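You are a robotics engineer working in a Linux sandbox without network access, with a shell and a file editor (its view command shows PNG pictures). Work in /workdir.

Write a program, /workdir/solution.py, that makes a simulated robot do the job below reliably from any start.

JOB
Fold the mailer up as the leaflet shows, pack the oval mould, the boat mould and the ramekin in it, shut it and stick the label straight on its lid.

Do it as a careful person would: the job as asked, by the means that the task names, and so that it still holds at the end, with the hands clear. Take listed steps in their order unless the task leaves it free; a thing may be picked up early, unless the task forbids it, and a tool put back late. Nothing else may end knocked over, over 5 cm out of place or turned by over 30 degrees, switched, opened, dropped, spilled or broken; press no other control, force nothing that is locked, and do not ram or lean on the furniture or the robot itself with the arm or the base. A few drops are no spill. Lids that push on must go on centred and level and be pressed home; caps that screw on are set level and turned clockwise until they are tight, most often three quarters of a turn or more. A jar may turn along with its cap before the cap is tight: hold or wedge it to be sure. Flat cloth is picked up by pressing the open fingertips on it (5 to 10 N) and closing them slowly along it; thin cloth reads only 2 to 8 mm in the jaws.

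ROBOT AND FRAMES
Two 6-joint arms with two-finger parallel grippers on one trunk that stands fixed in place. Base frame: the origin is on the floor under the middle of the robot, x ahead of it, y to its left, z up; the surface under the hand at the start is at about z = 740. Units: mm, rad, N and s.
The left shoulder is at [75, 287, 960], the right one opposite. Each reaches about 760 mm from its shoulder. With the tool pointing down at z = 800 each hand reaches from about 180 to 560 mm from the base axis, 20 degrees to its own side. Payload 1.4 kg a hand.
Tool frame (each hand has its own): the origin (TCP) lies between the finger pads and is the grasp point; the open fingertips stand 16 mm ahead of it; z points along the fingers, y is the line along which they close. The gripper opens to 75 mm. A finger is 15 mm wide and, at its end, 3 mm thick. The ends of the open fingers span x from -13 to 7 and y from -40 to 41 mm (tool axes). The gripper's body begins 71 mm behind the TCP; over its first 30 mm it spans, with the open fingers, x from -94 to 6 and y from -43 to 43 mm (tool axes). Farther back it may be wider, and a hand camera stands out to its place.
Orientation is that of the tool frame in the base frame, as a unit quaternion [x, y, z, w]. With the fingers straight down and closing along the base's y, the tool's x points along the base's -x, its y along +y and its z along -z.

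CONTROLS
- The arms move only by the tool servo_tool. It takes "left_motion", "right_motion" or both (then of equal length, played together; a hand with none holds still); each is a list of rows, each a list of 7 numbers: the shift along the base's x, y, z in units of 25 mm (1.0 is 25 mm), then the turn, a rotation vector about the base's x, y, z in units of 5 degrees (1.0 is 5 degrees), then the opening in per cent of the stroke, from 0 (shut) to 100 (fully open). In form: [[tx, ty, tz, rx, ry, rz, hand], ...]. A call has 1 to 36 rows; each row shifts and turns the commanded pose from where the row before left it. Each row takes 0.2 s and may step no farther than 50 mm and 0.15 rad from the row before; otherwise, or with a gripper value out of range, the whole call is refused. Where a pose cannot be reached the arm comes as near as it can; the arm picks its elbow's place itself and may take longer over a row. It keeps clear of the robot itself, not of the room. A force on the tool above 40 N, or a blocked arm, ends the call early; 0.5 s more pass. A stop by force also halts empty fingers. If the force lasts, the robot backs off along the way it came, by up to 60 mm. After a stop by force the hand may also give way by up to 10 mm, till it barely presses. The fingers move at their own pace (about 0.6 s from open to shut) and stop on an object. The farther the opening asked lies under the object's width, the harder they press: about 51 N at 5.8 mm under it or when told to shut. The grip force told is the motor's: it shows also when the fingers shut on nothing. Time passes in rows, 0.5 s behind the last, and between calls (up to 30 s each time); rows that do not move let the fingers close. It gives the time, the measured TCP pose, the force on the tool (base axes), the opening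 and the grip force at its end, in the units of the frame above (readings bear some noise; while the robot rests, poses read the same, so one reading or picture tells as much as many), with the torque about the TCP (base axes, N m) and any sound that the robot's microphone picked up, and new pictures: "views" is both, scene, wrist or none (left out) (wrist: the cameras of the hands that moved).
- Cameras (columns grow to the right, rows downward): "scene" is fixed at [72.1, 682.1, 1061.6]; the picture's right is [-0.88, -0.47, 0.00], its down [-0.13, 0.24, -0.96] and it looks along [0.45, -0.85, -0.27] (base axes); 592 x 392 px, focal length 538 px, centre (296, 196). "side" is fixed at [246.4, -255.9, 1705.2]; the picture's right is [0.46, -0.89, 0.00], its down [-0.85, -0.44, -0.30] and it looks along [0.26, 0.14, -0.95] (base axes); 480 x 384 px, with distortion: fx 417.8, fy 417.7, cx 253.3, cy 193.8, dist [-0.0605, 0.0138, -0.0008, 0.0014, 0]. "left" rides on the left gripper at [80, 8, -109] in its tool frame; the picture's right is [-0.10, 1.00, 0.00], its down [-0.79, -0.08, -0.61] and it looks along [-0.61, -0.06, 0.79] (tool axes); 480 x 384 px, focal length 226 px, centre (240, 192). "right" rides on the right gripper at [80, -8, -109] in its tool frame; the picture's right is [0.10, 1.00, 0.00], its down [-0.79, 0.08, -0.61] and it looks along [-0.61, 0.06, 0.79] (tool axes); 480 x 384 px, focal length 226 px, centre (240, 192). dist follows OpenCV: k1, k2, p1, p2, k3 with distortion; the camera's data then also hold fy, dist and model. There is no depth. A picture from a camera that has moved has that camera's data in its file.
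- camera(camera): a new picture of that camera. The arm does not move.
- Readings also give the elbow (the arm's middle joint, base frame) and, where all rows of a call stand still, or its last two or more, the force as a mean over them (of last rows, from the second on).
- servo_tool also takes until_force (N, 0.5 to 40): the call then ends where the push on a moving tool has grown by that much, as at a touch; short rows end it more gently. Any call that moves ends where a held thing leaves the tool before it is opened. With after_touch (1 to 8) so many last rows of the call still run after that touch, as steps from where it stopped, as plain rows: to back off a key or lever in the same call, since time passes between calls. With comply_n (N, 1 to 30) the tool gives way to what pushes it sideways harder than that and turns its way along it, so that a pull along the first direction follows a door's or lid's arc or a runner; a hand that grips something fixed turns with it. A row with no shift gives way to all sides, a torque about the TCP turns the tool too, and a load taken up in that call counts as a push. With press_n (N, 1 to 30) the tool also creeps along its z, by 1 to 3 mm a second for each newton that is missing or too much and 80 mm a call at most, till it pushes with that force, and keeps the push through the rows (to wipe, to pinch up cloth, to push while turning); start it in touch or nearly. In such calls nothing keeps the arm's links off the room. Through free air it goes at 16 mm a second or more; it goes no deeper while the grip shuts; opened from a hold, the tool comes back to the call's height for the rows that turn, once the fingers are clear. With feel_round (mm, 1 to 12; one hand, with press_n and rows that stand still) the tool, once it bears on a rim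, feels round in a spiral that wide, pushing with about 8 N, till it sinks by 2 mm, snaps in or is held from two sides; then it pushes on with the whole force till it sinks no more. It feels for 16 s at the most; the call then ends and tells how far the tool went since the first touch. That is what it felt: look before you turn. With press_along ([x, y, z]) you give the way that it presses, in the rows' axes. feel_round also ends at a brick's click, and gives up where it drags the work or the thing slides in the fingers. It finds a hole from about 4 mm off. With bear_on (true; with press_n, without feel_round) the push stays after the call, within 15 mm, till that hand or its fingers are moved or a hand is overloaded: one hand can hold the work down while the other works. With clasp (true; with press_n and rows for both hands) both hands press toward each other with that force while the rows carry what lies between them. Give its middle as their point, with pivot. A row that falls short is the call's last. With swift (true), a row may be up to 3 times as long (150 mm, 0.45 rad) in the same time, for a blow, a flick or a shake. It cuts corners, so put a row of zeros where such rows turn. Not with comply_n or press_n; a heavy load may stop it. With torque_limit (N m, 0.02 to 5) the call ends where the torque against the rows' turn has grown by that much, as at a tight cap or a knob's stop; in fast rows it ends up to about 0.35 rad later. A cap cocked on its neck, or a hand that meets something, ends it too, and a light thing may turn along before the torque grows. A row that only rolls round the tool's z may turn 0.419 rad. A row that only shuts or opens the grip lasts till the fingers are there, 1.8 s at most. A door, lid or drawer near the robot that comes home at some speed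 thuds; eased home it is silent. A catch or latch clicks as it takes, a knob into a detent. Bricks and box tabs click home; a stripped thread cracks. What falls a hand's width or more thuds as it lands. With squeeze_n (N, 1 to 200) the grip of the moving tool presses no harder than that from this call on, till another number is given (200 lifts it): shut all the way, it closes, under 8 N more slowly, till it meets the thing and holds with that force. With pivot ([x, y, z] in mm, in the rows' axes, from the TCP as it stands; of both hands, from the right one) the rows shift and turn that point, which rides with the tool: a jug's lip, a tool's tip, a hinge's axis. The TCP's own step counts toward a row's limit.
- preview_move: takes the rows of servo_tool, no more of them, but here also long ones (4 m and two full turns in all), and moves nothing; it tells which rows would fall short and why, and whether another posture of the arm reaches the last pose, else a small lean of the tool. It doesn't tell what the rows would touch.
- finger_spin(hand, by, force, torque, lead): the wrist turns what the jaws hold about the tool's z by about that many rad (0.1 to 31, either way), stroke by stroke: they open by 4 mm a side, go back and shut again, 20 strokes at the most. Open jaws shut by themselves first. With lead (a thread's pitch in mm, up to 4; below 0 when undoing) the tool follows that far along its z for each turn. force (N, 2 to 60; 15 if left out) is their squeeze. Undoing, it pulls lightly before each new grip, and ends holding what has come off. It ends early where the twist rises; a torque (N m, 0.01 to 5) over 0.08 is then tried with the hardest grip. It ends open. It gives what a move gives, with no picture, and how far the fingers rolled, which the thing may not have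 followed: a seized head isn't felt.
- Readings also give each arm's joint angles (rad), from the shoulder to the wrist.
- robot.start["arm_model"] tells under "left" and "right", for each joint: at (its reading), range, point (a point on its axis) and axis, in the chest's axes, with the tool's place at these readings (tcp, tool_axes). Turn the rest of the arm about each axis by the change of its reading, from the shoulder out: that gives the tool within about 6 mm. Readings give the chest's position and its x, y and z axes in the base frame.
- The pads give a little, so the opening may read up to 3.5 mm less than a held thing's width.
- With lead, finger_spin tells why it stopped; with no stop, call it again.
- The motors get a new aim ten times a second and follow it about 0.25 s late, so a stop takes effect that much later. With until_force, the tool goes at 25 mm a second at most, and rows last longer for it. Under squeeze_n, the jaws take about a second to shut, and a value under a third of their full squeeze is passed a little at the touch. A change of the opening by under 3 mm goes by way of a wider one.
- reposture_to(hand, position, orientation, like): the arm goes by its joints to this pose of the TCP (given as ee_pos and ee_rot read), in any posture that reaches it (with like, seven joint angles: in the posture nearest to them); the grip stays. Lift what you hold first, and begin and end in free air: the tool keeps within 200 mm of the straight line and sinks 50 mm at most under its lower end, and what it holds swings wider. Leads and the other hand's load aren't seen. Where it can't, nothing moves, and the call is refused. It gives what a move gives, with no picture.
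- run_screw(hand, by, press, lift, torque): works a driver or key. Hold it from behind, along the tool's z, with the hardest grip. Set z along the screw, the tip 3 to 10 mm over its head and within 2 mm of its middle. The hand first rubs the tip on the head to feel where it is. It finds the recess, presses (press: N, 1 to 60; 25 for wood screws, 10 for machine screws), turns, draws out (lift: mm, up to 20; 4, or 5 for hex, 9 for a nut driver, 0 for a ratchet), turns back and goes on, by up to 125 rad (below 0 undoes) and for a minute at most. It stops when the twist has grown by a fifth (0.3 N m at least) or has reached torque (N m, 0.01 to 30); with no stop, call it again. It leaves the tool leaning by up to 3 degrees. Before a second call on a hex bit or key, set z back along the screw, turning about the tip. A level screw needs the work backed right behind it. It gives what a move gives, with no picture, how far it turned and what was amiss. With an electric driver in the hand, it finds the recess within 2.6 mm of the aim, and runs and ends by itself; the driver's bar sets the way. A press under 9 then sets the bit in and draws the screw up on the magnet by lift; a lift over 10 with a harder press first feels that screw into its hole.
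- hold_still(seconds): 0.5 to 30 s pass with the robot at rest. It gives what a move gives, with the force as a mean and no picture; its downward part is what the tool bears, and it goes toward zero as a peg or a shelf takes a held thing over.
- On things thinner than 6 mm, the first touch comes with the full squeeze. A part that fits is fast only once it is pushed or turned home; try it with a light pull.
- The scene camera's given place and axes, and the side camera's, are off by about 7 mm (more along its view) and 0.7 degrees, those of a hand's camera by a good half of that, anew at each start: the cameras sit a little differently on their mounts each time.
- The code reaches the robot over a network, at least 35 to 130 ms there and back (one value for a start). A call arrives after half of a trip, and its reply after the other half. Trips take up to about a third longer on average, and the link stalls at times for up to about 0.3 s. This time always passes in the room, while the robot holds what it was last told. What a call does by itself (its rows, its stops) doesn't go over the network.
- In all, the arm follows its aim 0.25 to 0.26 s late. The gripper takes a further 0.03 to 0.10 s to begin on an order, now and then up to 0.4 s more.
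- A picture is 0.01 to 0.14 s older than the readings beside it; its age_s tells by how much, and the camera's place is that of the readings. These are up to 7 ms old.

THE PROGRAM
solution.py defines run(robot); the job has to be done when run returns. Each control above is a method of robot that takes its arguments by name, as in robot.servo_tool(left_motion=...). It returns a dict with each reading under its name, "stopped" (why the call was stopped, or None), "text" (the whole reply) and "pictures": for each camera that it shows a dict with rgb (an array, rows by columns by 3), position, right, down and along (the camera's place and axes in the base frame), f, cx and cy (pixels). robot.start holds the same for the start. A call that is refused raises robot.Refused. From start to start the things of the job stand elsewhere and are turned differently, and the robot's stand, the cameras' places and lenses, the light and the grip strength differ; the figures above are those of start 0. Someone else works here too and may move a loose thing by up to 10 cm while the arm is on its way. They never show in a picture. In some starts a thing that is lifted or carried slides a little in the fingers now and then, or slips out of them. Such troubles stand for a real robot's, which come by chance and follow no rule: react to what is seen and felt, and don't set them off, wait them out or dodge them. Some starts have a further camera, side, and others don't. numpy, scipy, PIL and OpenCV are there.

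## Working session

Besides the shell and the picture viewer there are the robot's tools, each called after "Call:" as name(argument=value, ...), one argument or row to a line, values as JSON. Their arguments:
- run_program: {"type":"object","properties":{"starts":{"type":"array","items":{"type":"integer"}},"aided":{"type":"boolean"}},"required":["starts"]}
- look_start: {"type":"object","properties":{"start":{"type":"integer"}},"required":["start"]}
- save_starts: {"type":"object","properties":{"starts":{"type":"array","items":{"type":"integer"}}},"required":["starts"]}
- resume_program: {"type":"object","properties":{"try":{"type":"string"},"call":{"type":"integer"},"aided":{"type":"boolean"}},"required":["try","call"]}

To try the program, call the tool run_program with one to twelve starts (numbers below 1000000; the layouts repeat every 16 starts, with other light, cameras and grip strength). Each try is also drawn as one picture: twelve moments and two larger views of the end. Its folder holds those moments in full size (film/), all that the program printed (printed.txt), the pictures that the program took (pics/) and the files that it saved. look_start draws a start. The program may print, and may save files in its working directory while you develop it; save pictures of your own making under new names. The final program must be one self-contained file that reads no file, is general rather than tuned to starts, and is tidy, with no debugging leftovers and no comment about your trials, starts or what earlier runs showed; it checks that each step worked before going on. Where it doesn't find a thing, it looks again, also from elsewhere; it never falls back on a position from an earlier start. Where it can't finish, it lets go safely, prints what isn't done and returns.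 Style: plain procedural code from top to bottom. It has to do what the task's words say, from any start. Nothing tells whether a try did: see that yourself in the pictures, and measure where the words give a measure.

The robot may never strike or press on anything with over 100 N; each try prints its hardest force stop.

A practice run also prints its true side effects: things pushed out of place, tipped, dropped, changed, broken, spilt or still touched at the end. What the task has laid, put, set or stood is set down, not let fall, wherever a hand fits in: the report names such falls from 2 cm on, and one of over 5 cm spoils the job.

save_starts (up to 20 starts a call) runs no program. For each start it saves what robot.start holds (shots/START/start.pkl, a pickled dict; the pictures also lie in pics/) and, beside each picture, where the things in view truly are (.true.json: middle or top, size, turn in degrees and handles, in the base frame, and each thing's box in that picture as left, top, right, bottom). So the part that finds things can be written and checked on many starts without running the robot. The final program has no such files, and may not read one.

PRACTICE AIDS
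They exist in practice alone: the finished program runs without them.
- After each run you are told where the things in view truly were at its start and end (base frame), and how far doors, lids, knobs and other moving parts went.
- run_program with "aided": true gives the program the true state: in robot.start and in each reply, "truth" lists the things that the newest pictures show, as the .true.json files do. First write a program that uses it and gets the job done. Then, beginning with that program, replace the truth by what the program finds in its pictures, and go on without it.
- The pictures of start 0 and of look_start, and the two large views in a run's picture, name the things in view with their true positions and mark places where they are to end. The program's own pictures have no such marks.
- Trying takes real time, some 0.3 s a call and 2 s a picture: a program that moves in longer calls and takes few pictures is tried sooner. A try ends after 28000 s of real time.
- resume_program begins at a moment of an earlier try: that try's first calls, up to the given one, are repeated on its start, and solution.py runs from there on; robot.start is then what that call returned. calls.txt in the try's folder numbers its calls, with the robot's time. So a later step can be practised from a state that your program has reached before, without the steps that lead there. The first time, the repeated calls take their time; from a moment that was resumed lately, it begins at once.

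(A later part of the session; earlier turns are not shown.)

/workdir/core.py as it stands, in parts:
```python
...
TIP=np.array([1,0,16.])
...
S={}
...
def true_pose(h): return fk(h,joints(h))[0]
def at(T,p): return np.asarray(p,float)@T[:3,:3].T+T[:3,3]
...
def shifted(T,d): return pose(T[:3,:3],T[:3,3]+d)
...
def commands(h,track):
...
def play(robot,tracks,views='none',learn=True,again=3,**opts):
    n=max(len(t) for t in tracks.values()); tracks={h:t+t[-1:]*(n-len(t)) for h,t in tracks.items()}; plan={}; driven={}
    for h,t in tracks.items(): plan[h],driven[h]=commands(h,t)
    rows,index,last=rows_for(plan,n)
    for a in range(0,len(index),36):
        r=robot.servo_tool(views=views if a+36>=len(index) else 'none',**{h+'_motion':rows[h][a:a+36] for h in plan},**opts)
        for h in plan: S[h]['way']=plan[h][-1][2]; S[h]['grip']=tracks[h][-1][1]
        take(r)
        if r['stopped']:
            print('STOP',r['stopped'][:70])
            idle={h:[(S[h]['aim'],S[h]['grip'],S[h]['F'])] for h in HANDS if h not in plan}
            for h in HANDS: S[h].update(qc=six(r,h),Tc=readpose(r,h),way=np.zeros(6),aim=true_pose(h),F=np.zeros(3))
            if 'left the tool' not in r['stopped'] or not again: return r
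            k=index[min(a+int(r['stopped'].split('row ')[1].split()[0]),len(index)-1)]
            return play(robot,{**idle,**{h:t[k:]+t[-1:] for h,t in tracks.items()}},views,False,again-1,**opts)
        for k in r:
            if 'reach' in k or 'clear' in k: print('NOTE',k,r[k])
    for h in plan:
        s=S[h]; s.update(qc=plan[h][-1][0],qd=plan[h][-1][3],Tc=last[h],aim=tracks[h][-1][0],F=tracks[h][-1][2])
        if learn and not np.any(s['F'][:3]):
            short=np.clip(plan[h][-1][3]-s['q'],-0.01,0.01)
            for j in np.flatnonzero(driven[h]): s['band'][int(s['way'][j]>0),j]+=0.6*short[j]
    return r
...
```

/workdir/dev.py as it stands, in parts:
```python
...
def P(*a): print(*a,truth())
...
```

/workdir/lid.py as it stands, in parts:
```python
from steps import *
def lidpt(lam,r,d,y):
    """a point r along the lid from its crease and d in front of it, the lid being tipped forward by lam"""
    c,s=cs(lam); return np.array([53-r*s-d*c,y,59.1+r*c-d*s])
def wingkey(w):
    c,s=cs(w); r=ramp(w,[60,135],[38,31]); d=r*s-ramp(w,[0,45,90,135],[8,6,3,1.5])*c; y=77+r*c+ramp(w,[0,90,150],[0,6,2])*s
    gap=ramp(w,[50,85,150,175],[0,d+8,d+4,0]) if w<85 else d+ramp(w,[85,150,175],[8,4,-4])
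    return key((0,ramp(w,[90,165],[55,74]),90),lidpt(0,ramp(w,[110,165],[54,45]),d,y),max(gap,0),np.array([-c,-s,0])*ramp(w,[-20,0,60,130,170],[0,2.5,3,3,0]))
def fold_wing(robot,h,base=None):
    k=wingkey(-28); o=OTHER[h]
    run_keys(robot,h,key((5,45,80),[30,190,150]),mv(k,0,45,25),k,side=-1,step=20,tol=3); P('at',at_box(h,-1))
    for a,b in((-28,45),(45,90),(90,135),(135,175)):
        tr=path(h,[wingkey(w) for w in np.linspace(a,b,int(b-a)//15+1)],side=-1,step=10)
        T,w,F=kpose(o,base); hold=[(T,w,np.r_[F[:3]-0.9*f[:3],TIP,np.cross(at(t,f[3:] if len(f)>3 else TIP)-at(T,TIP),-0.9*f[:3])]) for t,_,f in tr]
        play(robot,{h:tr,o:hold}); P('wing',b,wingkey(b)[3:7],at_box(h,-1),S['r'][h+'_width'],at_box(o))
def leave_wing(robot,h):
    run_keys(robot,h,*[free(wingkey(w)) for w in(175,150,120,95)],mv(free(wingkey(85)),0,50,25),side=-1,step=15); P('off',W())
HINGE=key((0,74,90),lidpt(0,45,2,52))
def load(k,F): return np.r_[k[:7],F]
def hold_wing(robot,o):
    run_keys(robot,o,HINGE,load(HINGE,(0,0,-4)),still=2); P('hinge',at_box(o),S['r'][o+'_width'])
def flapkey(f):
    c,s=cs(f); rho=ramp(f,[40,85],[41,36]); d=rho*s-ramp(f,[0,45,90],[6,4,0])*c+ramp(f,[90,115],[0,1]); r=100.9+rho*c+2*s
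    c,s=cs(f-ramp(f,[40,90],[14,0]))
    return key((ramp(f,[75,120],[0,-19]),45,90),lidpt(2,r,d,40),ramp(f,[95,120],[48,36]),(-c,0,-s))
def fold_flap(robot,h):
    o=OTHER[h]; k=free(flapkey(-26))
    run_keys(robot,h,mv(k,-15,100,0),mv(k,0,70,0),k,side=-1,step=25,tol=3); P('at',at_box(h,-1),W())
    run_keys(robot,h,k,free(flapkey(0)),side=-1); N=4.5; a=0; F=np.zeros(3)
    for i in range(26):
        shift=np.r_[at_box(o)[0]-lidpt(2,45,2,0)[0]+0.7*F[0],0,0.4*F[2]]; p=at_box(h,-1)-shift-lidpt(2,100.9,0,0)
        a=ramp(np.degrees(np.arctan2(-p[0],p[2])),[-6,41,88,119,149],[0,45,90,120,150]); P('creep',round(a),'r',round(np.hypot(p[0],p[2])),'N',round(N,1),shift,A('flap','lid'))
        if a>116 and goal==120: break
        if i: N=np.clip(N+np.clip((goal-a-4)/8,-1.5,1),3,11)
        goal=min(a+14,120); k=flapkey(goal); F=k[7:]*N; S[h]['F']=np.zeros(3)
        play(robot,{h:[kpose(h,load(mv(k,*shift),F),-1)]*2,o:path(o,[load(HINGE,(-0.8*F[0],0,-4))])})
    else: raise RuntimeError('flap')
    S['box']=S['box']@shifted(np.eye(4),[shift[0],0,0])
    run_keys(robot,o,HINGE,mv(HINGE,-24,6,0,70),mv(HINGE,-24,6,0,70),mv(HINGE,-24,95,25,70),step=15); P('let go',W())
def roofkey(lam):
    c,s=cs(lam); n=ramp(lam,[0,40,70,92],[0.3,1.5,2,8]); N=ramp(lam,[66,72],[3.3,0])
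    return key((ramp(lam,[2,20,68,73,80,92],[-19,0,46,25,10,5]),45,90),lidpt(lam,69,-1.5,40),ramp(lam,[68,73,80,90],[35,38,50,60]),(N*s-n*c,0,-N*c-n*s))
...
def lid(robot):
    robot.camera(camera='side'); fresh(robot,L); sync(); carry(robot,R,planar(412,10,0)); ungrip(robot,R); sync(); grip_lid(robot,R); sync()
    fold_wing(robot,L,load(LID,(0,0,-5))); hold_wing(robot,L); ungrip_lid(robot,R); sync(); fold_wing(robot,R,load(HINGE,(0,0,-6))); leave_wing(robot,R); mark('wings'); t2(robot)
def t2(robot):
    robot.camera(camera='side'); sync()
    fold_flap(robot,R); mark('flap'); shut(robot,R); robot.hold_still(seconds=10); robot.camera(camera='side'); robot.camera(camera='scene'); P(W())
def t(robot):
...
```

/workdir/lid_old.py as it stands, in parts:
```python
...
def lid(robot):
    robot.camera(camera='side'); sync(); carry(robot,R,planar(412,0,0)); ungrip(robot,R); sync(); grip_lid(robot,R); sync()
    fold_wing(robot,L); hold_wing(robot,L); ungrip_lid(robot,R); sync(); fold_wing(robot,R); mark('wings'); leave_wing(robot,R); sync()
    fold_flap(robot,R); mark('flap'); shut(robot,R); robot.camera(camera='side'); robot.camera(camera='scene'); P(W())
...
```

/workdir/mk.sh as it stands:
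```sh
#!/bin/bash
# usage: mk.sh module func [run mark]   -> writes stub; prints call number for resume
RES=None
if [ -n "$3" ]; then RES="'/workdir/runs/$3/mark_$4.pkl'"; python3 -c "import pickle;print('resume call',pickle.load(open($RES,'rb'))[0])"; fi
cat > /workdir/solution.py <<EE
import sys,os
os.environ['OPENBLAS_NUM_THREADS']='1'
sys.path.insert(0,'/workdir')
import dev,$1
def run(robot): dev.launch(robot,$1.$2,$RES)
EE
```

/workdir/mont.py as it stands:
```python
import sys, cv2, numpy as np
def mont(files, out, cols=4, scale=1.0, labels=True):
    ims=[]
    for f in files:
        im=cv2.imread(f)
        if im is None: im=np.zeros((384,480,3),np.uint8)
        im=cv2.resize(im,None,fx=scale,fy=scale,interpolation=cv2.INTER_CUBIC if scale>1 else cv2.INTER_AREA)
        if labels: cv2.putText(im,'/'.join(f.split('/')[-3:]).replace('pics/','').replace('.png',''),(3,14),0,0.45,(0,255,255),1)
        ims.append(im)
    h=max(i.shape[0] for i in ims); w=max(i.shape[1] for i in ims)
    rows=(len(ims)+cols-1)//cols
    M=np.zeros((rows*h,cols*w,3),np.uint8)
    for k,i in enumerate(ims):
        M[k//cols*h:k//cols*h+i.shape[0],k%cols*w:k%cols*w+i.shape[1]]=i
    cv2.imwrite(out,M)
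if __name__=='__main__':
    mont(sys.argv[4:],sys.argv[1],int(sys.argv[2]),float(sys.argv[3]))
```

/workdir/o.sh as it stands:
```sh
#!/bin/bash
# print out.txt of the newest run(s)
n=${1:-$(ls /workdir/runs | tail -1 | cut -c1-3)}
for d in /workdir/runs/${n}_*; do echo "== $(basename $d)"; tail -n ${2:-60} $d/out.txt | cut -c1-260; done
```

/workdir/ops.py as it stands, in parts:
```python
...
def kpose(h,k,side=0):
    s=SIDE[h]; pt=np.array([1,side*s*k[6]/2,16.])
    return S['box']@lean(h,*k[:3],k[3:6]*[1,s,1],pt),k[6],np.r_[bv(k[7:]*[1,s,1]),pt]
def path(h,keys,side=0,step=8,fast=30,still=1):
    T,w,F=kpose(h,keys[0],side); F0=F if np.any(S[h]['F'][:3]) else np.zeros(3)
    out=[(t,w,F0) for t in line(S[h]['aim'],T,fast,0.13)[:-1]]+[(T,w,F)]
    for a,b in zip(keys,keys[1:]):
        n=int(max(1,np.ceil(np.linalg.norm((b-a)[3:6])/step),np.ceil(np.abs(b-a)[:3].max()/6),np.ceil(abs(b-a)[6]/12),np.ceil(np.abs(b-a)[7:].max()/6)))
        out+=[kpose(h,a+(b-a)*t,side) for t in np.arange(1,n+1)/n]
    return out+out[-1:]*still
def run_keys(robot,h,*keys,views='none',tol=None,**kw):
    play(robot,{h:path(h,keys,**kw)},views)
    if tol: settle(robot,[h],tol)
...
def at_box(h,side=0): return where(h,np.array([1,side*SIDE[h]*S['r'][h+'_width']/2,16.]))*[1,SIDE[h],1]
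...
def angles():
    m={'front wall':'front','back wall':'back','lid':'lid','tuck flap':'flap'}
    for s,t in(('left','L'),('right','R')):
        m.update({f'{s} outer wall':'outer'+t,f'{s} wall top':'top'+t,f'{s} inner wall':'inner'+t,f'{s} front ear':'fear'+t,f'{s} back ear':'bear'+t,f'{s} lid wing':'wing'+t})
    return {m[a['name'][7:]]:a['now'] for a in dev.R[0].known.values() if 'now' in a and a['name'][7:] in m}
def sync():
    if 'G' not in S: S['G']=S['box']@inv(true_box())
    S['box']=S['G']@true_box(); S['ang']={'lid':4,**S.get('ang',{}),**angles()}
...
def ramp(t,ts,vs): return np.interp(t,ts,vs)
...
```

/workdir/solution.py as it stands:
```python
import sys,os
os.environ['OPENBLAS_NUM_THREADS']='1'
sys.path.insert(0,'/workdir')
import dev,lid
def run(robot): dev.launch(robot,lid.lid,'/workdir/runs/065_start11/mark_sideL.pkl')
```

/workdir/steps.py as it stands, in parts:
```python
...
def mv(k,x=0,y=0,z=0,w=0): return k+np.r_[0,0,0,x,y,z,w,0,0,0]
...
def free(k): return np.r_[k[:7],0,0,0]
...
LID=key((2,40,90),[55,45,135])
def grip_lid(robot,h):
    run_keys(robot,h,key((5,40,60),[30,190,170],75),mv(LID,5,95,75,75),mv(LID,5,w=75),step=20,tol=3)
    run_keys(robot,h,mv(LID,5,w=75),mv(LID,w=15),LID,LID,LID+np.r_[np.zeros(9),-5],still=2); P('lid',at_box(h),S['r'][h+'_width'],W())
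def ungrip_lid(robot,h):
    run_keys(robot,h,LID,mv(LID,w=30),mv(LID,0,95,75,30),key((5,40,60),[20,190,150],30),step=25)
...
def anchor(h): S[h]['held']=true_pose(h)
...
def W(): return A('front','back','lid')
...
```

```bash
cd /workdir && ./o.sh "" 100 | cut -c1-190
```

```text
== 068_start11
162 lid [ 56.3  46.9 130.1] 1.7 front~90.8 back~? lid=5.2 Lbear=89 Lfear=89 Linner=84 Louter=90 Ltop=95 Rtop=94 lid=5 @[406.0, 17.0, 742.0] 2 t0
164 at [ 79.  110.4 115.4] Rbear=89 Rinner=85 back=87 @[406.0, 18.0, 741.0] 2 t0
165 wing 45 [ 30.4 106.  113.1   0. ] [ 27.9 105.2 109.9] 0.0 [ 55.3  47.2 130.2] Lwing=50 @[407.0, 17.0, 742.0] 2 t0
166 wing 90 [ 17.8  83.  113.1  42.9] [ 15.2  76.8 115.2] 43.5 [ 53.2  44.4 130.6] Lwing=34 @[408.0, 17.0, 741.0] 2 t0
167 wing 135 [ 30.   57.2 109.   27.9] [ 36.6  51.9 118.3] 27.9 [ 52.   44.6 129.8] Lwing=28 @[408.0, 17.0, 741.0] 2 t0
168 wing 175 [ 48.8  46.3 104.1   0.2] [ 55.8  46.8 115.6] 2.2 [ 56.5  47.2 130.7] Lwing=5 lid=7 @[408.0, 17.0, 744.0] 2 t3
169 hinge [ 57.7  47.3 114.3] 2.2  @[408.0, 17.0, 745.0] 2 t3
174 at [ 79.  109.9 114.5] lid=4 @[407.0, 17.0, 746.0] 1 t3
175 wing 45 [ 30.4 106.  113.1   0. ] [ 27.7 105.5 115. ] 0.4 [ 56.   50.8 115.6] Router=90 Rwing=39 lid=6 @[405.0, 19.0, 748.0] -1 t4
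176 wing 90 [ 17.8  83.  113.1  42.9] [ 13.2  79.8 114.3] 43.3 [ 55.1  49.7 115.5] Rwing=84 @[406.0, 18.0, 748.0] 0 t4
177 wing 135 [ 30.   57.2 109.   27.9] [ 32.1  54.5 112. ] 28.2 [ 54.7  50.3 116. ] Rwing=133 @[407.0, 18.0, 748.0] 0 t3
178 wing 175 [ 48.8  46.3 104.1   0.2] [ 49.   47.3 111.9] 5.0 [ 56.4  51.7 115.2] Rwing=172 @[406.0, 18.0, 748.0] -1 t4
179 off front~90.8 back=87.0 lid=5.6 Rwing=91 @[407.0, 18.0, 748.0] 0 t4
179 MARK wings
182 at [ 72.6  39.  196. ] front~90.8 back=87.0 lid=5.3  @[407.0, 18.0, 748.0] 0 t3
183 creep 0 r 41 N 4.5 [5.6 0.  0. ] flap=1.4 lid=5.3  @[407.0, 18.0, 747.0] 0 t3
184 creep 18 r 41 N 4.5 [ 4.9  0.  -0. ] flap=8.8 lid=9.3 flap=9 lid=9 @[404.0, 20.0, 750.0] -3 t5
185 creep 23 r 42 N 3.5 [ 4.7  0.  -0.4] flap=11.0 lid=9.3 Lwing=7 flap=11 @[403.0, 20.0, 750.0] -3 t5
186 creep 25 r 44 N 4.2 [ 4.3  0.  -0.6] flap=11.6 lid=9.7  @[403.0, 21.0, 750.0] -4 t5
187 creep 28 r 42 N 5.1 [ 4.1  0.  -0.9] flap=12.1 lid=10.3  @[402.0, 21.0, 750.0] -4 t5
188 creep 30 r 39 N 6.0 [ 3.7  0.  -1.2] flap=11.9 lid=11.2 lid=11 @[402.0, 21.0, 750.0] -5 t6
189 creep 33 r 38 N 7.0 [ 2.7  0.  -1.5] flap=12.6 lid=11.6 Lwing=8 flap=13 @[401.0, 22.0, 750.0] -5 t6
190 creep 33 r 39 N 7.9 [ 2.4  0.  -1.8] flap=13.2 lid=11.8  @[401.0, 22.0, 750.0] -5 t6
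191 creep 37 r 38 N 8.9 [ 2.5  0.  -2. ] flap=13.8 lid=14.9 lid=15 @[401.0, 23.0, 751.0] -6 t7
192 creep 40 r 38 N 9.7 [ 2.8  0.  -2.5] flap=14.3 lid=16.0 flap=14 @[400.0, 23.0, 752.0] -6 t8
193 creep 43 r 39 N 10.5 [ 3.3  0.  -2.9] flap=14.6 lid=18.6 lid=19 @[400.0, 23.0, 753.0] -7 t10
194 creep 48 r 34 N 11.0 [ 4.1  0.  -3.2] flap=14.6 lid=21.5 lid=22 @[400.0, 24.0, 754.0] -7 t12
195 creep 54 r 29 N 11.0 [ 5.2  0.  -3.6] flap=12.7 lid=23.3 flap=13 lid=23 @[400.0, 24.0, 755.0] -7 t13
196 creep 54 r 29 N 11.0 [ 6.1  0.  -3.9] flap=11.8 lid=23.9  @[400.0, 24.0, 755.0] -7 t13
197 creep 58 r 23 N 11.0 [ 6.3  0.  -3.9] flap=8.5 lid=24.8 flap=8 @[401.0, 24.0, 756.0] -7 t14
198 creep 60 r 24 N 11.0 [ 6.9  0.  -4.1] flap=8.5 lid=24.9 lid=25 @[400.0, 24.0, 756.0] -7 t14
199 creep 81 r 19 N 11.0 [ 7.5  0.  -4.1] flap=8.0 lid=26.7 lid=27 @[400.0, 24.0, 756.0] -7 t15
200 creep 150 r 29 N 9.6 [10.   0.  -3.8] flap=3.2 lid=24.0 flap=3 lid=24 @[401.0, 22.0, 756.0] -6 t14
201 creep 150 r 41 N 8.1 [ 7.7  0.  -2.8] flap=1.4 lid=11.3 Lwing=6 flap=1 lid=11 @[403.0, 19.0, 751.0] -3 t6
202 let go front~90.8 back=87.0 lid=10.0 Lwing=16 @[395.0, 32.0, 741.0] -16 t0
202 MARK flap
202 start [116.6  39.  103.7] [ 82.9  47.3 112.5] 35.7 flap=1.4 lid=10.0 back=87.0 Lwing=16.5 Rwing=90.5 ['click']  @[395.0, 32.0, 741.0] -16 t0
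207 strip [-3.1 87.7 58.3] front=91 @[401.0, 30.0, 742.0] -22 t0
208 20 [ 36.4  49.9 120.7] [  0.4  48.7 120.3] 36.0 flap=1.3 lid=21.4 back~86.9 Lwing=16.7 Rwing=90.5 [] lid=21 @[382.0, 33.0, 741.0] -34 t0
209 36 [ 26.5  49.2 122.7] [ -7.2  47.7 112.1] 35.4 flap=1.2 lid=28.2 back~86.9 Lwing=16.5 Rwing=90.5 [] lid=28 @[380.0, 33.0, 741.0] -35 t0
210 52 [ 15.3  46.6 110.6] [-14.3  44.8  91. ] 35.5 flap~1.2 lid=46.0 back~86.9 Lwing=-2.4 Rwing=90.4 [] Lwing=-2 lid=46 @[377.0, 34.0, 741.0] -37 t0
211 60 [  9.3  45.2 108.4] [-17.2  43.1  85. ] 35.4 flap~1.2 lid=56.3 back~86.9 Lwing=-15.5 Rwing=90.4 [] Lwing=-16 lid=56 @[377.0, 34.0, 741.0] -37 t0
212 68 [  2.8  43.1 105.3] [-20.2  40.8  78.7] 35.2 flap~1.2 lid=66.7 back~86.9 Lwing=-27.7 Rwing=90.4 [] Lwing=-28 lid=67 @[377.0, 34.0, 741.0] -37 t0
213 73 [ 1.  43.2 96.6] [-32.5  41.6  78.8] 38.0 flap~1.2 lid=67.3 back=91.3 Lwing=-25.0 Rwing=90.4 [] Lwing=-25 back=91 @[368.0, 38.0, 741.0] -43 t0
214 80 [-18.2  35.   76.4] [-67.6  35.   68.5] 50.0 flap~1.2 lid=86.4 back=91.3 Lwing=-43.3 Rwing=90.4 [] Lwing=-43 lid=86 @[360.0, 42.0, 741.0] -48 t0
215 92 [-20.5  28.6  68.2] [-80.1  28.4  65.1] 59.7 flap~1.2 lid=87.9 back=91.3 Lwing=-45.8 Rwing=90.4 [] Lwing=-46 @[360.0, 42.0, 741.0] -49 t0
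216 home [-19.5  28.1  68.9] [-79.2  27.9  65.7] 59.7 flap~1.2 lid=87.9 back=91.3 Lwing=-45.8 Rwing=90.4 []  @[360.0, 42.0, 741.0] -49 t0
217 88 [-18.1  31.1  78.7] [-78.2  31.2  74.8] 60.2 flap~1.2 lid=82.5 back~91.3 Lwing=-37.8 Rwing=90.4 [] Lwing=-38 lid=82 @[360.0, 42.0, 741.0] -49 t0
218 84 [-15.2  31.6  78.2] [-74.8  31.5  72.5] 59.9 flap~1.2 lid=83.6 back~91.3 Lwing=-39.2 Rwing=90.4 []  @[360.0, 42.0, 741.0] -49 t0
219 78 [-12.1  33.6  87. ] [-72.1  33.4  80.9] 60.3 flap~1.2 lid=76.6 back~91.3 Lwing=-30.2 Rwing=90.4 [] Lwing=-30 lid=77 @[360.0, 42.0, 741.0] -49 t0
220 70 [-9.  36.8 91.5] [-69.   36.8  85.8] 60.3 flap~1.2 lid=71.5 back=91.3 Lwing=-23.6 Rwing=90.4 [] Lwing=-24 lid=72 @[360.0, 42.0, 741.0] -49 t0
224 front=90.8 back~91.3 lid=53.0 Lwing=-13 lid=53 @[360.0, 42.0, 742.0] -48 t0
224 MARK end
224 END real 142 cpu 4 sim None
```

```bash
cd /workdir && python3 - <<'E'
s=open('lid.py').read()
s=s.replace("r=ramp(w,[60,135],[38,31])","r=ramp(w,[45,135],[37,29])").replace("ramp(w,[110,165],[54,45])","47")
s=s.replace('''def fold_wing(robot,h,base=None):''','''def steady(o,down,tr=None,share=0.9):
    """rows that keep a holding hand where it took hold, bearing down and taking up the loads of the other hand's track"""
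    T=S[o]['held']; out=[]
    for t,_,f in tr or [(T,0,np.zeros(3))]*2:
        out.append((T,0,np.r_[[0,0,-down]-share*f[:3],TIP,np.cross(at(t,f[3:] if len(f)>3 else TIP)-at(T,TIP),-share*f[:3])]))
    return out
def fold_wing(robot,h):''')
a=s.index("        T,w,F=kpose(o,base)"); b=s.index("        play(robot,{h:tr,o:hold})")
s=s[:a]+s[b:]
s=s.replace("o:hold}","o:steady(o,4,tr)}")
s=s.replace("run_keys(robot,o,HINGE,load(HINGE,(0,0,-4)),still=2); P('hinge'","anchor(o); play(robot,{o:steady(o,4)}); P('hinge'")
s=s.replace("play(robot,{h:[kpose(h,load(mv(k,*shift),F),-1)]*2,o:path(o,[load(HINGE,(-0.8*F[0],0,-4))])})","tr=[kpose(h,load(mv(k,*shift),F),-1)]*2; play(robot,{h:tr,o:steady(o,4,[(t,w,f*[1,1,0,1,1,1]) for t,w,f in tr],0.8)})")
s=s.replace("grip_lid(robot,R); sync()\n    fold_wing(robot,L,load(LID,(0,0,-5)))","grip_lid(robot,R); anchor(R); sync()\n    fold_wing(robot,L)").replace("fold_wing(robot,R,load(HINGE,(0,0,-6)))","fold_wing(robot,R)")
s=s.replace("        if a>116","        if N>9 or a-S['ang']['flap']>140: raise RuntimeError('stuck')\n        if a>116")
s=s.replace("robot.camera(camera='side'); sync()\n    fold_flap","robot.camera(camera='side'); sync(); assert min(S['ang']['wingL'],S['ang']['wingR'])>85\n    fold_flap")
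open('lid.py','w').write(s)
s=open('core.py').read()
s=s.replace("    for h,t in tracks.items(): plan[h],driven[h]=commands(h,t)\n","    for h,t in tracks.items(): plan[h],driven[h]=commands(h,[(T,t[k-1][1] if 0<k<n-1 else w,F) for k,(T,w,F) in enumerate(t)])\n")
open('core.py','w').write(s)
E
./mk.sh lid lid 065_start11 sideL
```

```text
resume call 152
```

Call:
resume_program(
  try="065_start11",
  call=152,
  aided=true,
)

```text
start 11: the program ran to its end; ended at 381 s after 28 calls; force stops 0; side effects: none; picture: runs/069_start11/film.png
truly, at the start (base frame, mm): mailer middle [427.0, -25.0, 741.0], turned -90.0 degrees; oval mould middle [450.0, -374.0, 749.0], turned -26.0 degrees; mailer inside top [431.0, -25.0, 743.0], turned -90.0 degrees; boat mould middle [470.0, 304.0, 748.0], turned 167.0 degrees; ramekin middle [577.0, 300.0, 751.0], turned 129.0 degrees; label middle [524.0, -355.0, 815.0], turned -90.0 degrees; mailer right front ear middle [348.0, -132.0, 741.0], turned to -0.0 degrees (shut 90.0, open 0.0); mailer left front ear middle [348.0, 83.0, 741.0], turned to -0.0 degrees (shut 90.0, open 0.0); mailer right wall top middle [427.0, -174.0, 741.0], turned to -0.0 degrees (shut 90.0, open 0.0); mailer right outer wall middle [427.0, -142.0, 741.0], turned to -0.0 degrees (shut 90.0, open 0.0); mailer right inner wall middle [427.0, -206.0, 741.0], turned to -0.0 degrees (shut 90.0, open 0.0); mailer left wall top middle [427.0, 125.0, 741.0], turned to -0.0 degrees (shut 90.0, open 0.0); mailer left outer wall middle [427.0, 93.0, 741.0], turned to -0.0 degrees (shut 90.0, open 0.0); mailer left inner wall middle [427.0, 157.0, 741.0], turned to -0.0 degrees (shut 90.0, open 0.0); mailer front wall middle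 [347.0, -24.0, 741.0], turned to -0.0 degrees (shut 90.0, open 0.0); mailer right back ear middle [506.0, -132.0, 741.0], turned to 0.0 degrees (shut 90.0, open 0.0)
truly, at the end (base frame, mm): mailer middle [384.0, 14.0, 741.0], turned -108.0 degrees; oval mould middle [450.0, -374.0, 749.0], turned -26.0 degrees; mailer inside top [388.0, 13.0, 743.0], turned -108.0 degrees; boat mould middle [470.0, 304.0, 748.0], turned 167.0 degrees; ramekin middle [577.0, 300.0, 751.0], turned 129.0 degrees; label middle [524.0, -355.0, 815.0], turned -90.0 degrees; mailer left lid wing middle [448.0, 87.0, 850.0], turned to 53.4 degrees (shut 90.0, open 0.0); mailer left wall top middle [410.0, 95.0, 799.0], turned to 94.8 degrees (shut 90.0, open 0.0); mailer right lid wing middle [406.0, -96.0, 850.0], turned to 1.5 degrees (shut 90.0, open 0.0); mailer left outer wall middle [411.0, 98.0, 771.0], turned to 89.5 degrees (shut 90.0, open 0.0); mailer left inner wall middle [409.0, 92.0, 771.0], turned to 84.5 degrees (shut 90.0, open 0.0); mailer left front ear middle [383.0, 104.0, 769.0], turned to 89.4 degrees (shut 90.0, open 0.0); mailer lid middle [436.0, -3.0, 849.0], turned to 1.5 degrees (shut 90.0, open 0.0); mailer back wall middle [434.0, -2.0, 771.0], turned to 87.3 degrees (shut 90.0, open 0.0); mailer tuck flap middle [437.0, -3.0, 925.0], turned to 1.2 degrees (shut 90.0, open 0.0); mailer right wall top middle [358.0, -67.0, 799.0], turned to 94.5 degrees (shut 90.0, open 0.0)
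truly, parts that move: mailer right front ear turns from 90 (shut) to 0 (open) degrees: -0 at the start, -0 to -0 on the way, -0 at the end; mailer left front ear turns from 90 (shut) to 0 (open) degrees: -0 at the start, -0 to 89.4 on the way, 89.4 at the end; mailer right wall top turns from 90 (shut) to 0 (open) degrees: -0 at the start, -0 to 94.6 on the way, 94.5 at the end; mailer right outer wall turns from 90 (shut) to 0 (open) degrees: -0 at the start, -0 to 89.5 on the way, 89.5 at the end; mailer right inner wall turns from 90 (shut) to 0 (open) degrees: -0 at the start, -0 to 84.7 on the way, 84.7 at the end; mailer left wall top turns from 90 (shut) to 0 (open) degrees: -0 at the start, -0 to 94.8 on the way, 94.8 at the end; mailer left outer wall turns from 90 (shut) to 0 (open) degrees: -0 at the start, -0 to 89.5 on the way, 89.5 at the end; mailer left inner wall turns from 90 (shut) to 0 (open) degrees: -0 at the start, -0 to 84.5 on the way, 84.5 at the end
```

```bash
cd /workdir && ./o.sh "" 100 | cut -c1-190
```

```text
== 069_start11
162 lid [ 56.3  46.9 131.6] 2.1 front~90.8 back~? lid=5.3 Lbear=89 Lfear=89 Linner=84 Louter=90 Ltop=95 Rtop=94 lid=5 @[406.0, 17.0, 742.0] 2 t0
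164 at [ 77.6 108.9 105.7] Rbear=89 @[406.0, 17.0, 742.0] 2 t0
165 wing 45 [ 31.1 105.3 106.1   0. ] [ 30.  104.4 105. ] 0.0 [ 53.5  46.4 131. ] Lwing=48 @[406.0, 17.0, 742.0] 2 t1
166 wing 90 [ 20.   83.  106.1  40.7] [ 15.   80.6 107.2] 41.0 [ 52.4  43.8 131.9] Lwing=92 @[408.0, 18.0, 742.0] 1 t0
167 wing 135 [ 31.4  58.6 106.1  26.5] [ 37.5  68.6 106.5] 26.1 [ 56.   50.6 131.8] Lwing=98 @[414.0, 12.0, 742.0] 0 t0
168 wing 175 [ 49.   48.3 106.1   0. ] [ 63.1  66.5 104.9] 0.0 [ 58.4  56.  131.2] Lwing=80 @[416.0, 8.0, 742.0] 0 t0
169 hinge [62.9 70.1 97.1] 0.0 Lwing=61 @[416.0, 8.0, 742.0] 0 t0
174 at [ 77.7 109.8 107.3] Lwing=53 lid=1 @[411.0, 3.0, 741.0] -2 t0
175 wing 45 [ 31.1 105.3 106.1   0. ] [ 20.  102.8 106.3] 0.1 [53.8 91.3 87.2] Router=90 @[394.0, 12.0, 741.0] -14 t0
176 wing 90 [ 20.   83.  106.1  40.7] [ 19.9  74.5 110.7] 41.0 [47.  86.5 87.3]  @[387.0, 16.0, 741.0] -19 t0
177 wing 135 [ 31.4  58.6 106.1  26.5] [ 41.4  55.7 112.6] 26.5 [39.1 83.3 86.6] back=87 @[385.0, 15.0, 741.0] -18 t0
178 wing 175 [ 49.   48.3 106.1   0. ] [ 48.6  47.6 106.6] 0.0 [39.9 85.8 85.8]  @[384.0, 14.0, 741.0] -18 t0
179 off front~90.8 back=87.3 lid=1.5  @[384.0, 14.0, 741.0] -18 t0
179 MARK wings
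180 Traceback (most recent call last):
  File "/workdir/dev.py", line 20, in launch
    try: fn(robot)
         ~~^^^^^^^
  File "/workdir/lid.py", line 63, in lid
    fold_wing(robot,L); hold_wing(robot,L); ungrip_lid(robot,R); sync(); fold_wing(robot,R); leave_wing(robot,R); mark('wings'); t2(robot)
                                                                                                                                 ~~^^^^^^^
  File "/workdir/lid.py", line 65, in t2
    robot.camera(camera='side'); sync(); assert min(S['ang']['wingL'],S['ang']['wingR'])>85
                                                ^^^^^^^^^^^^^^^^^^^^^^^^^^^^^^^^^^^^^^^^^^^
AssertionError

180 MARK end
180 END real 50 cpu 2 sim None
```

```bash
cd /workdir && python3 - <<'E'
s=open('lid.py').read()
tail=s[s.index('def roofkey'):]
head='''from steps import *
def lidpt(lam,r,d,y):
    """a point r along the lid from its crease and d in front of it, the lid being tipped forward by lam"""
    c,s=cs(lam); return np.array([53-r*s-d*c,y,59.1+r*c-d*s])
def load(k,F): return np.r_[k[:7],F]
def steady(o,down,F=np.zeros(3),p=np.zeros(3)):
    """a row that keeps a holding hand where it took hold, bearing down and taking up the other hand's force F at p"""
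    T=S[o]['held']; return [(T,0,np.r_[[0,0,-down]-F,TIP,np.cross(p-at(T,TIP),-F)])]
def take_lid(robot,o):
    """the box's frame follows this hand from now on, as if the lid that it pinches stood upright"""
    p=at_box(o); S['box']=S['box']@shifted(np.eye(4),[p[0]+S['r'][o+'_width']/2-53.7,0,0])
    anchor(o); S[o].update(rel=inv(S[o]['held'])@S['box'],way=np.zeros(6),F=np.zeros(3)); play(robot,{o:steady(o,4)})
def creep(robot,h,keyat,hinge,axes,first,last,N,name):
    """bend a panel of the lid step by step with one fingertip, pushing as hard as it takes"""
    o=OTHER[h]; grid=np.linspace(first,last+30,30)
    bearing=lambda p:np.degrees(np.arctan2(-(p-hinge)[0],(p-hinge)[axes]))%360
    table=np.unwrap([bearing(keyat(t)[3:6]) for t in grid],period=360); table-=360*(table[0]>180); goal=first
    for i in range(24):
        S['box']=true_pose(o)@S[o]['rel']; p=at_box(h,-1); a=np.interp((bearing(p)+90)%360-90,table,grid)
        P('creep',round(a),'r',round(np.hypot(*(p-hinge)[[0,axes]])),'N',round(N,1),p,A(name,'lid'))
        if a>last-5 and goal==last: return
        if i: N=np.clip(N+np.clip((goal-a-4)/8,-1,1),2.5,9)
        goal=min(a+17,last); S[h]['F']=np.zeros(3); tr=[kpose(h,load(keyat(t),keyat(t)[7:]*N),-1) for t in((a+goal)/2,goal,goal)]
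        play(robot,{h:tr,o:[steady(o,4,0.8*F[:3]*[1,1,0],at(T,F[3:]))[0] for T,_,F in tr]})
    raise RuntimeError(name)
def wingkey(w):
    c,s=cs(w); r=ramp(w,[100,150],[36,33]); d=r*s-ramp(w,[0,45,90,135],[8,6,3,1.5])*c; y=77+r*c+ramp(w,[0,90,150],[0,4,2])*s
    gap=ramp(w,[50,85],[0,d+8]) if w<85 else d+ramp(w,[85,150,175],[8,4,-4])
    return key((0,ramp(w,[80,150],[55,74]),90),lidpt(0,47,d,y),max(gap,0),(-c,-s,0))
def fold_wing(robot,h):
    k=free(wingkey(-28)); o=OTHER[h]
    run_keys(robot,h,key((5,45,80),[30,190,150]),mv(k,0,45,25),k,side=-1,step=20,tol=3); P('at',at_box(h,-1))
    run_keys(robot,h,k,free(wingkey(5)),side=-1)
    creep(robot,h,wingkey,lidpt(0,47,0,77),1,0,145,2.5,h[0].upper()+'wing')
    play(robot,{h:path(h,[load(wingkey(w),wingkey(w)[7:]*N) for w,N in((145,3),(160,2),(175,0))],side=-1,still=3),o:steady(o,4)}); P('flat',S['r'][h+'_width'],at_box(h))
def leave_wing(robot,h):
    run_keys(robot,h,*[free(wingkey(w)) for w in(175,150,120,100)],mv(free(wingkey(100)),0,60,25),side=-1,step=15); P('off',W())
HINGE=key((0,74,90),lidpt(0,47,2,46))
def flapkey(f):
    c,s=cs(f); rho=ramp(f,[40,85],[41,37]); d=rho*s-ramp(f,[0,45,90],[6,4,0])*c+ramp(f,[90,115],[0,1]); r=100.9+rho*c+2*s
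    c,s=cs(f-ramp(f,[40,90],[14,0]))
    return key((ramp(f,[75,120],[0,-19]),45,90),lidpt(0,r,d,40),ramp(f,[95,120],[48,36]),(-c,0,-s))
def fold_flap(robot,h):
    o=OTHER[h]; k=free(flapkey(-26))
    run_keys(robot,h,mv(k,-15,100,0),mv(k,0,70,0),k,side=-1,step=25,tol=3); P('at',at_box(h,-1),W())
    run_keys(robot,h,k,free(flapkey(0)),side=-1)
    creep(robot,h,flapkey,lidpt(0,100.9,0,0),2,0,122,3.5,'flap')
    run_keys(robot,o,HINGE,mv(HINGE,-24,6,0,70),mv(HINGE,-24,6,0,70),mv(HINGE,-24,95,25,70),step=15); P('let go',W())
'''
tail=tail.replace("anchor(R); sync()\n    fold_wing(robot,L); hold_wing(robot,L); ungrip_lid(robot,R); sync(); fold_wing","sync(); take_lid(robot,R)\n    fold_wing(robot,L); take_lid(robot,L); ungrip_lid(robot,R); fold_wing").replace("robot.camera(camera='side'); sync(); assert min(S['ang']['wingL'],S['ang']['wingR'])>85","robot.camera(camera='side'); assert min(angles()['wingL'],angles()['wingR'])>85")
open('lid.py','w').write(head+tail)
E
./mk.sh lid lid 065_start11 sideL
```

```text
resume call 152
```

Call:
resume_program(
  try="065_start11",
  call=152,
  aided=true,
)

```text
start 11: the program ran to its end; ended at 464 s after 80 calls; force stops 0; side effects: none; picture: runs/070_start11/film.png
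truly, at the start (base frame, mm): mailer middle [427.0, -25.0, 741.0], turned -90.0 degrees; oval mould middle [450.0, -374.0, 749.0], turned -26.0 degrees; mailer inside top [431.0, -25.0, 743.0], turned -90.0 degrees; boat mould middle [470.0, 304.0, 748.0], turned 167.0 degrees; ramekin middle [577.0, 300.0, 751.0], turned 129.0 degrees; label middle [524.0, -355.0, 815.0], turned -90.0 degrees; mailer right front ear middle [348.0, -132.0, 741.0], turned to -0.0 degrees (shut 90.0, open 0.0); mailer left front ear middle [348.0, 83.0, 741.0], turned to -0.0 degrees (shut 90.0, open 0.0); mailer right wall top middle [427.0, -174.0, 741.0], turned to -0.0 degrees (shut 90.0, open 0.0); mailer right outer wall middle [427.0, -142.0, 741.0], turned to -0.0 degrees (shut 90.0, open 0.0); mailer right inner wall middle [427.0, -206.0, 741.0], turned to -0.0 degrees (shut 90.0, open 0.0); mailer left wall top middle [427.0, 125.0, 741.0], turned to -0.0 degrees (shut 90.0, open 0.0); mailer left outer wall middle [427.0, 93.0, 741.0], turned to -0.0 degrees (shut 90.0, open 0.0); mailer left inner wall middle [427.0, 157.0, 741.0], turned to -0.0 degrees (shut 90.0, open 0.0); mailer front wall middle [347.0, -24.0, 741.0], turned to -0.0 degrees (shut 90.0, open 0.0); mailer right back ear middle [506.0, -132.0, 741.0], turned to 0.0 degrees (shut 90.0, open 0.0)
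truly, at the end (base frame, mm): mailer middle [434.0, 3.0, 741.0], turned -80.0 degrees; oval mould middle [450.0, -374.0, 749.0], turned -26.0 degrees; mailer inside top [438.0, 4.0, 743.0], turned -80.0 degrees; boat mould middle [470.0, 304.0, 748.0], turned 167.0 degrees; ramekin middle [577.0, 300.0, 751.0], turned 129.0 degrees; label middle [524.0, -355.0, 815.0], turned -90.0 degrees; mailer left front ear middle [390.0, 82.0, 770.0], turned to 89.4 degrees (shut 90.0, open 0.0); mailer left outer wall middle [419.0, 90.0, 771.0], turned to 89.5 degrees (shut 90.0, open 0.0); mailer left wall top middle [420.0, 87.0, 799.0], turned to 94.0 degrees (shut 90.0, open 0.0); mailer left inner wall middle [420.0, 83.0, 771.0], turned to 85.3 degrees (shut 90.0, open 0.0); mailer left lid wing middle [429.0, 75.0, 776.0], turned to 103.3 degrees (shut 90.0, open 0.0); mailer right wall top middle [448.0, -81.0, 799.0], turned to 93.9 degrees (shut 90.0, open 0.0); mailer tuck flap middle [389.0, -5.0, 769.0], turned to 80.8 degrees (shut 90.0, open 0.0); mailer front wall middle [382.0, -6.0, 770.0], turned to 88.6 degrees (shut 90.0, open 0.0); mailer lid middle [441.0, 4.0, 797.0], turned to 97.9 degrees (shut 90.0, open 0.0); mailer right outer wall middle [448.0, -84.0, 771.0], turned to 89.5 degrees (shut 90.0, open 0.0)
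truly, parts that move: mailer right front ear turns from 90 (shut) to 0 (open) degrees: -0 at the start, -0 to -0 on the way, -0 at the end; mailer left front ear turns from 90 (shut) to 0 (open) degrees: -0 at the start, -0 to 89.5 on the way, 89.4 at the end; mailer right wall top turns from 90 (shut) to 0 (open) degrees: -0 at the start, -0 to 94.6 on the way, 93.9 at the end; mailer right outer wall turns from 90 (shut) to 0 (open) degrees: -0 at the start, -0 to 89.5 on the way, 89.5 at the end; mailer right inner wall turns from 90 (shut) to 0 (open) degrees: -0 at the start, -0 to 84.8 on the way, 84.8 at the end; mailer left wall top turns from 90 (shut) to 0 (open) degrees: -0 at the start, -0 to 94.8 on the way, 94 at the end; mailer left outer wall turns from 90 (shut) to 0 (open) degrees: -0 at the start, -0 to 89.9 on the way, 89.5 at the end; mailer left inner wall turns from 90 (shut) to 0 (open) degrees: -0 at the start, -0 to 85.3 on the way, 85.3 at the end
```

```bash
cd /workdir && ./o.sh "" 100 | cut -c1-190
```

```text
== 070_start11
162 lid [ 55.4  46.6 130.5] 2.1 front~90.8 back~? lid=4.9 Lbear=89 Lfear=89 Linner=84 Louter=90 Ltop=95 Rtop=94 lid=5 @[407.0, 17.0, 742.0] 2 t0
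165 at [ 77.6 108.2 107.6] Rbear=89 @[406.0, 17.0, 742.0] 2 t0
166 creep 1 r 37 N 2.5 [ 60.7 113.3 103.7] Lwing=2.5 lid=4.7 Lwing=2 @[406.0, 17.0, 742.0] 2 t0
167 creep 25 r 37 N 2.5 [ 43.4 112.4 104.4] Lwing=16.4 lid=4.0 Lwing=16 @[405.0, 16.0, 742.0] 3 t0
168 creep 41 r 35 N 2.5 [ 33.8 106.  104. ] Lwing=36.9 lid=4.0 Lwing=37 @[405.0, 16.0, 741.0] 3 t0
169 creep 62 r 36 N 2.5 [ 23.2  96.8 106.3] Lwing=63.3 lid=4.0 Lwing=63 @[405.0, 16.0, 741.0] 3 t0
170 creep 86 r 39 N 2.5 [ 14.8  83.5 106.8] Lwing=85.6 lid=3.9 Lwing=86 @[406.0, 16.0, 741.0] 2 t0
171 creep 108 r 36 N 2.5 [ 17.6  69.2 107.6] Lwing=105.7 lid=4.0 Lwing=106 @[406.0, 16.0, 741.0] 2 t0
172 creep 129 r 33 N 2.5 [ 25.9  57.8 108.1] Lwing=124.7 lid=4.0 Lwing=125 @[406.0, 16.0, 741.0] 2 t0
173 creep 151 r 30 N 2.5 [ 37.5  51.6 109.3] Lwing=144.2 lid=3.9 Lwing=144 back=88 @[406.0, 17.0, 741.0] 2 t0
174 flat 5.8 [ 52.9  47.4 108.6] Lwing=172 lid=3 @[406.0, 15.0, 742.0] 2 t0
181 at [ 76.8 109.  109.6]  @[409.0, 13.0, 741.0] 5 t0
182 creep 1 r 37 N 2.5 [ 60.7 113.6 108. ] Rwing=10.1 lid=2.4 Rwing=10 @[409.0, 13.0, 741.0] 5 t0
183 creep 22 r 37 N 2.5 [ 45.4 112.8 108.3] Rwing=23.5 lid=2.4 Router=90 Rwing=24 @[408.0, 14.0, 741.0] 4 t0
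184 creep 36 r 34 N 2.5 [ 37.1 107.1 108. ] Rwing=41.7 lid=2.4 Rinner=85 Rwing=42 @[408.0, 14.0, 741.0] 4 t0
185 creep 53 r 32 N 2.5 [ 29.7  98.5 107.2] Rwing=65.8 lid=2.4 Rwing=66 @[408.0, 14.0, 742.0] 4 t0
186 creep 72 r 35 N 2.5 [ 20.7  90.7 106.7] Rwing=83.0 lid=2.3 Rwing=83 @[408.0, 14.0, 742.0] 4 t0
187 creep 91 r 38 N 2.5 [ 14.7  80.8 106.1] Rwing=94.6 lid=2.2 Rwing=95 @[408.0, 13.0, 741.0] 4 t0
188 creep 106 r 32 N 2.5 [ 21.1  71.  106.7] Rwing=109.3 lid=1.9 Rwing=109 @[409.0, 15.0, 741.0] 5 t0
189 creep 129 r 32 N 2.5 [ 27.3  58.7 110. ] Rwing=129.1 lid=1.9 Rwing=129 @[409.0, 14.0, 741.0] 5 t0
190 creep 156 r 31 N 2.5 [ 39.   49.  111.4] Rwing=150.6 lid=1.8 Rwing=151 @[408.0, 14.0, 741.0] 5 t0
191 flat 7.8 [ 54.3  46.2 111.7] Rwing=172 @[407.0, 15.0, 742.0] 5 t0
192 off front~90.8 back=88.9 lid=1.4 Rwing=93 @[405.0, 13.0, 742.0] 4 t0
192 MARK wings
195 at [ 77.   37.8 194.6] front~90.8 back=88.9 lid=1.4  @[405.0, 13.0, 741.0] 5 t0
196 creep 0 r 43 N 3.5 [ 59.8  42.5 202.5] flap=1.4 lid=1.4  @[406.0, 13.0, 741.0] 5 t0
197 creep 20 r 42 N 3.5 [ 43.5  42.5 200.9] flap=13.0 lid=1.7 flap=13 @[405.0, 13.0, 742.0] 4 t0
198 creep 22 r 42 N 2.6 [ 41.8  42.6 200.4] flap=15.9 lid=1.8 flap=16 @[405.0, 13.0, 741.0] 4 t0
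199 creep 25 r 42 N 3.6 [ 39.3  42.6 200.1] flap=17.3 lid=1.9  @[405.0, 13.0, 742.0] 4 t0
200 creep 33 r 42 N 4.6 [ 33.5  43.  197.7] flap=26.3 lid=1.9 flap=26 @[405.0, 13.0, 741.0] 4 t0
201 creep 54 r 43 N 5.3 [ 19.8  41.2 187.6] flap=54.1 lid=2.0 flap=54 @[404.0, 13.0, 742.0] 4 t0
202 creep 79 r 47 N 4.3 [  7.   40.  171.2] flap=80.0 lid=2.0 flap=80 @[404.0, 13.0, 742.0] 4 t0
203 creep 102 r 40 N 3.3 [ 13.7  38.5 153.8] flap=102.7 lid=2.1 flap=103 @[404.0, 13.0, 742.0] 4 t0
204 creep 115 r 31 N 2.5 [ 23.9  37.4 148.6] flap=111.0 lid=1.8 flap=111 @[404.0, 13.0, 742.0] 4 t0
205 creep 116 r 30 N 2.6 [ 25.1  36.7 148.5] flap=112.0 lid=1.8  @[404.0, 13.0, 742.0] 4 t0
206 creep 120 r 31 N 2.9 [ 24.8  38.  146. ] flap=114.5 lid=1.8 flap=114 @[404.0, 12.0, 742.0] 4 t0
207 STOP stopped in row 5 (right hand): the held thing left the tool; the comma
208 let go front~90.8 back=89.0 lid=6.2 Lwing=114 flap=116 lid=6 @[405.0, 9.0, 741.0] 7 t0
208 MARK flap
208 start [ 48.6  34.5 129.7] [ 15.1  31.5 141.7] 35.7 flap=116.1 lid=6.2 back=89.0 Lwing=114.5 Rwing=93.1 ['click']  @[405.0, 9.0, 741.0] 7 t0
213 strip [-0.5 84.4 59.6]  @[406.0, 9.0, 741.0] 7 t0
214 STOP stopped in row 4 (right hand): the held thing left the tool; the comma
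215 20 [ 26.2  31.7 128.7] [ -9.   31.7 130. ] 35.2 flap=115.8 lid=21.6 back~89.0 Lwing=103.5 Rwing=93.0 [] Lwing=104 lid=22 @[406.0, 9.0, 741.0] 7 t0
216 36 [  8.3  33.  119.1] [-26.1  32.9 111.3] 35.3 flap=115.8 lid=38.2 back~89.0 Lwing=103.5 Rwing=93.0 [] lid=38 @[406.0, 9.0, 741.0] 7 t0
217 52 [ 5.1 42.9 99.4] [-25.3  42.1  81.6] 35.2 flap=113.3 lid=59.6 back~89.0 Lwing=103.4 Rwing=93.0 [] flap=113 lid=60 @[423.0, 0.0, 741.0] 10 t0
218 STOP stopped in row 5 (right hand): the held thing left the tool; the comma
219 60 [-6.3 45.6 87.9] [-33.7  45.3  66.9] 34.5 flap=103.9 lid=71.3 back~89.0 Lwing=103.3 Rwing=93.0 [] flap=104 front=91 lid=71 @[424.0, -5.0, 741.0] 9 t0
220 68 [-3.5 40.4 90.1] [-26.6  39.7  64.9] 34.2 flap=104.6 lid=69.8 back~89.0 Lwing=103.3 Rwing=93.0 []  @[431.0, 0.0, 741.0] 10 t0
221 73 [-20.5  39.1  69.2] [-55.7  39.6  54.3] 38.2 flap=92.5 lid=87.0 back~89.0 Lwing=103.3 Rwing=93.0 [] flap=92 front=89 lid=87 @[428.0, 0.0, 741.0] 9 t0
222 80 [-26.7  42.3  60. ] [-76.7  42.5  54.1] 50.3 flap=88.1 lid=91.4 back~89.0 Lwing=103.3 Rwing~93.0 [] flap=88 lid=91 @[430.0, 1.0, 741.0] 9 t0
223 92 [-16.5  40.   58.5] [-75.4  40.   54.3] 59.1 flap=80.7 lid=98.0 back~89.0 Lwing=103.3 Rwing~93.0 [] flap=81 lid=98 @[434.0, 3.0, 741.0] 10 t0
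224 home [-16.6  39.7  58.6] [-75.6  39.7  54.4] 59.1 flap=80.7 lid=98.0 back~89.0 Lwing=103.3 Rwing~93.0 []  @[434.0, 3.0, 741.0] 10 t0
225 88 [-13.8  38.7  64.7] [-73.2  38.7  59.7] 59.6 flap=80.8 lid=97.9 back~89.0 Lwing=103.3 Rwing~93.0 []  @[434.0, 3.0, 741.0] 10 t0
226 84 [-12.3  37.8  71.2] [-71.6  37.9  65. ] 59.6 flap=80.8 lid=97.9 back~89.0 Lwing=103.3 Rwing~93.0 []  @[434.0, 3.0, 741.0] 10 t0
227 78 [-15.2  40.   74.8] [-74.5  40.   69.5] 59.6 flap=80.8 lid=97.9 back~89.0 Lwing=103.3 Rwing~93.0 []  @[434.0, 3.0, 741.0] 10 t0
228 70 [-10.6  39.1  84.8] [-70.   39.1  79.7] 59.6 flap=80.8 lid=97.9 back~89.0 Lwing=103.3 Rwing~93.0 []  @[434.0, 3.0, 741.0] 10 t0
232 front=88.6 back~89.0 lid=97.9  @[434.0, 3.0, 741.0] 10 t0
232 MARK end
232 END real 174 cpu 4 sim None
```

```bash
cd /workdir && ls runs/070_start11/pics | tail -3; python3 mont.py /tmp/m.png 2 1.3 $(ls runs/070_start11/pics/*side.png | tail -1) $(ls runs/070_start11/pics/*scene.png | tail -1); cp lid.py lid_070.py
```

```text
280_side.png
281_scene.json
281_scene.png
```

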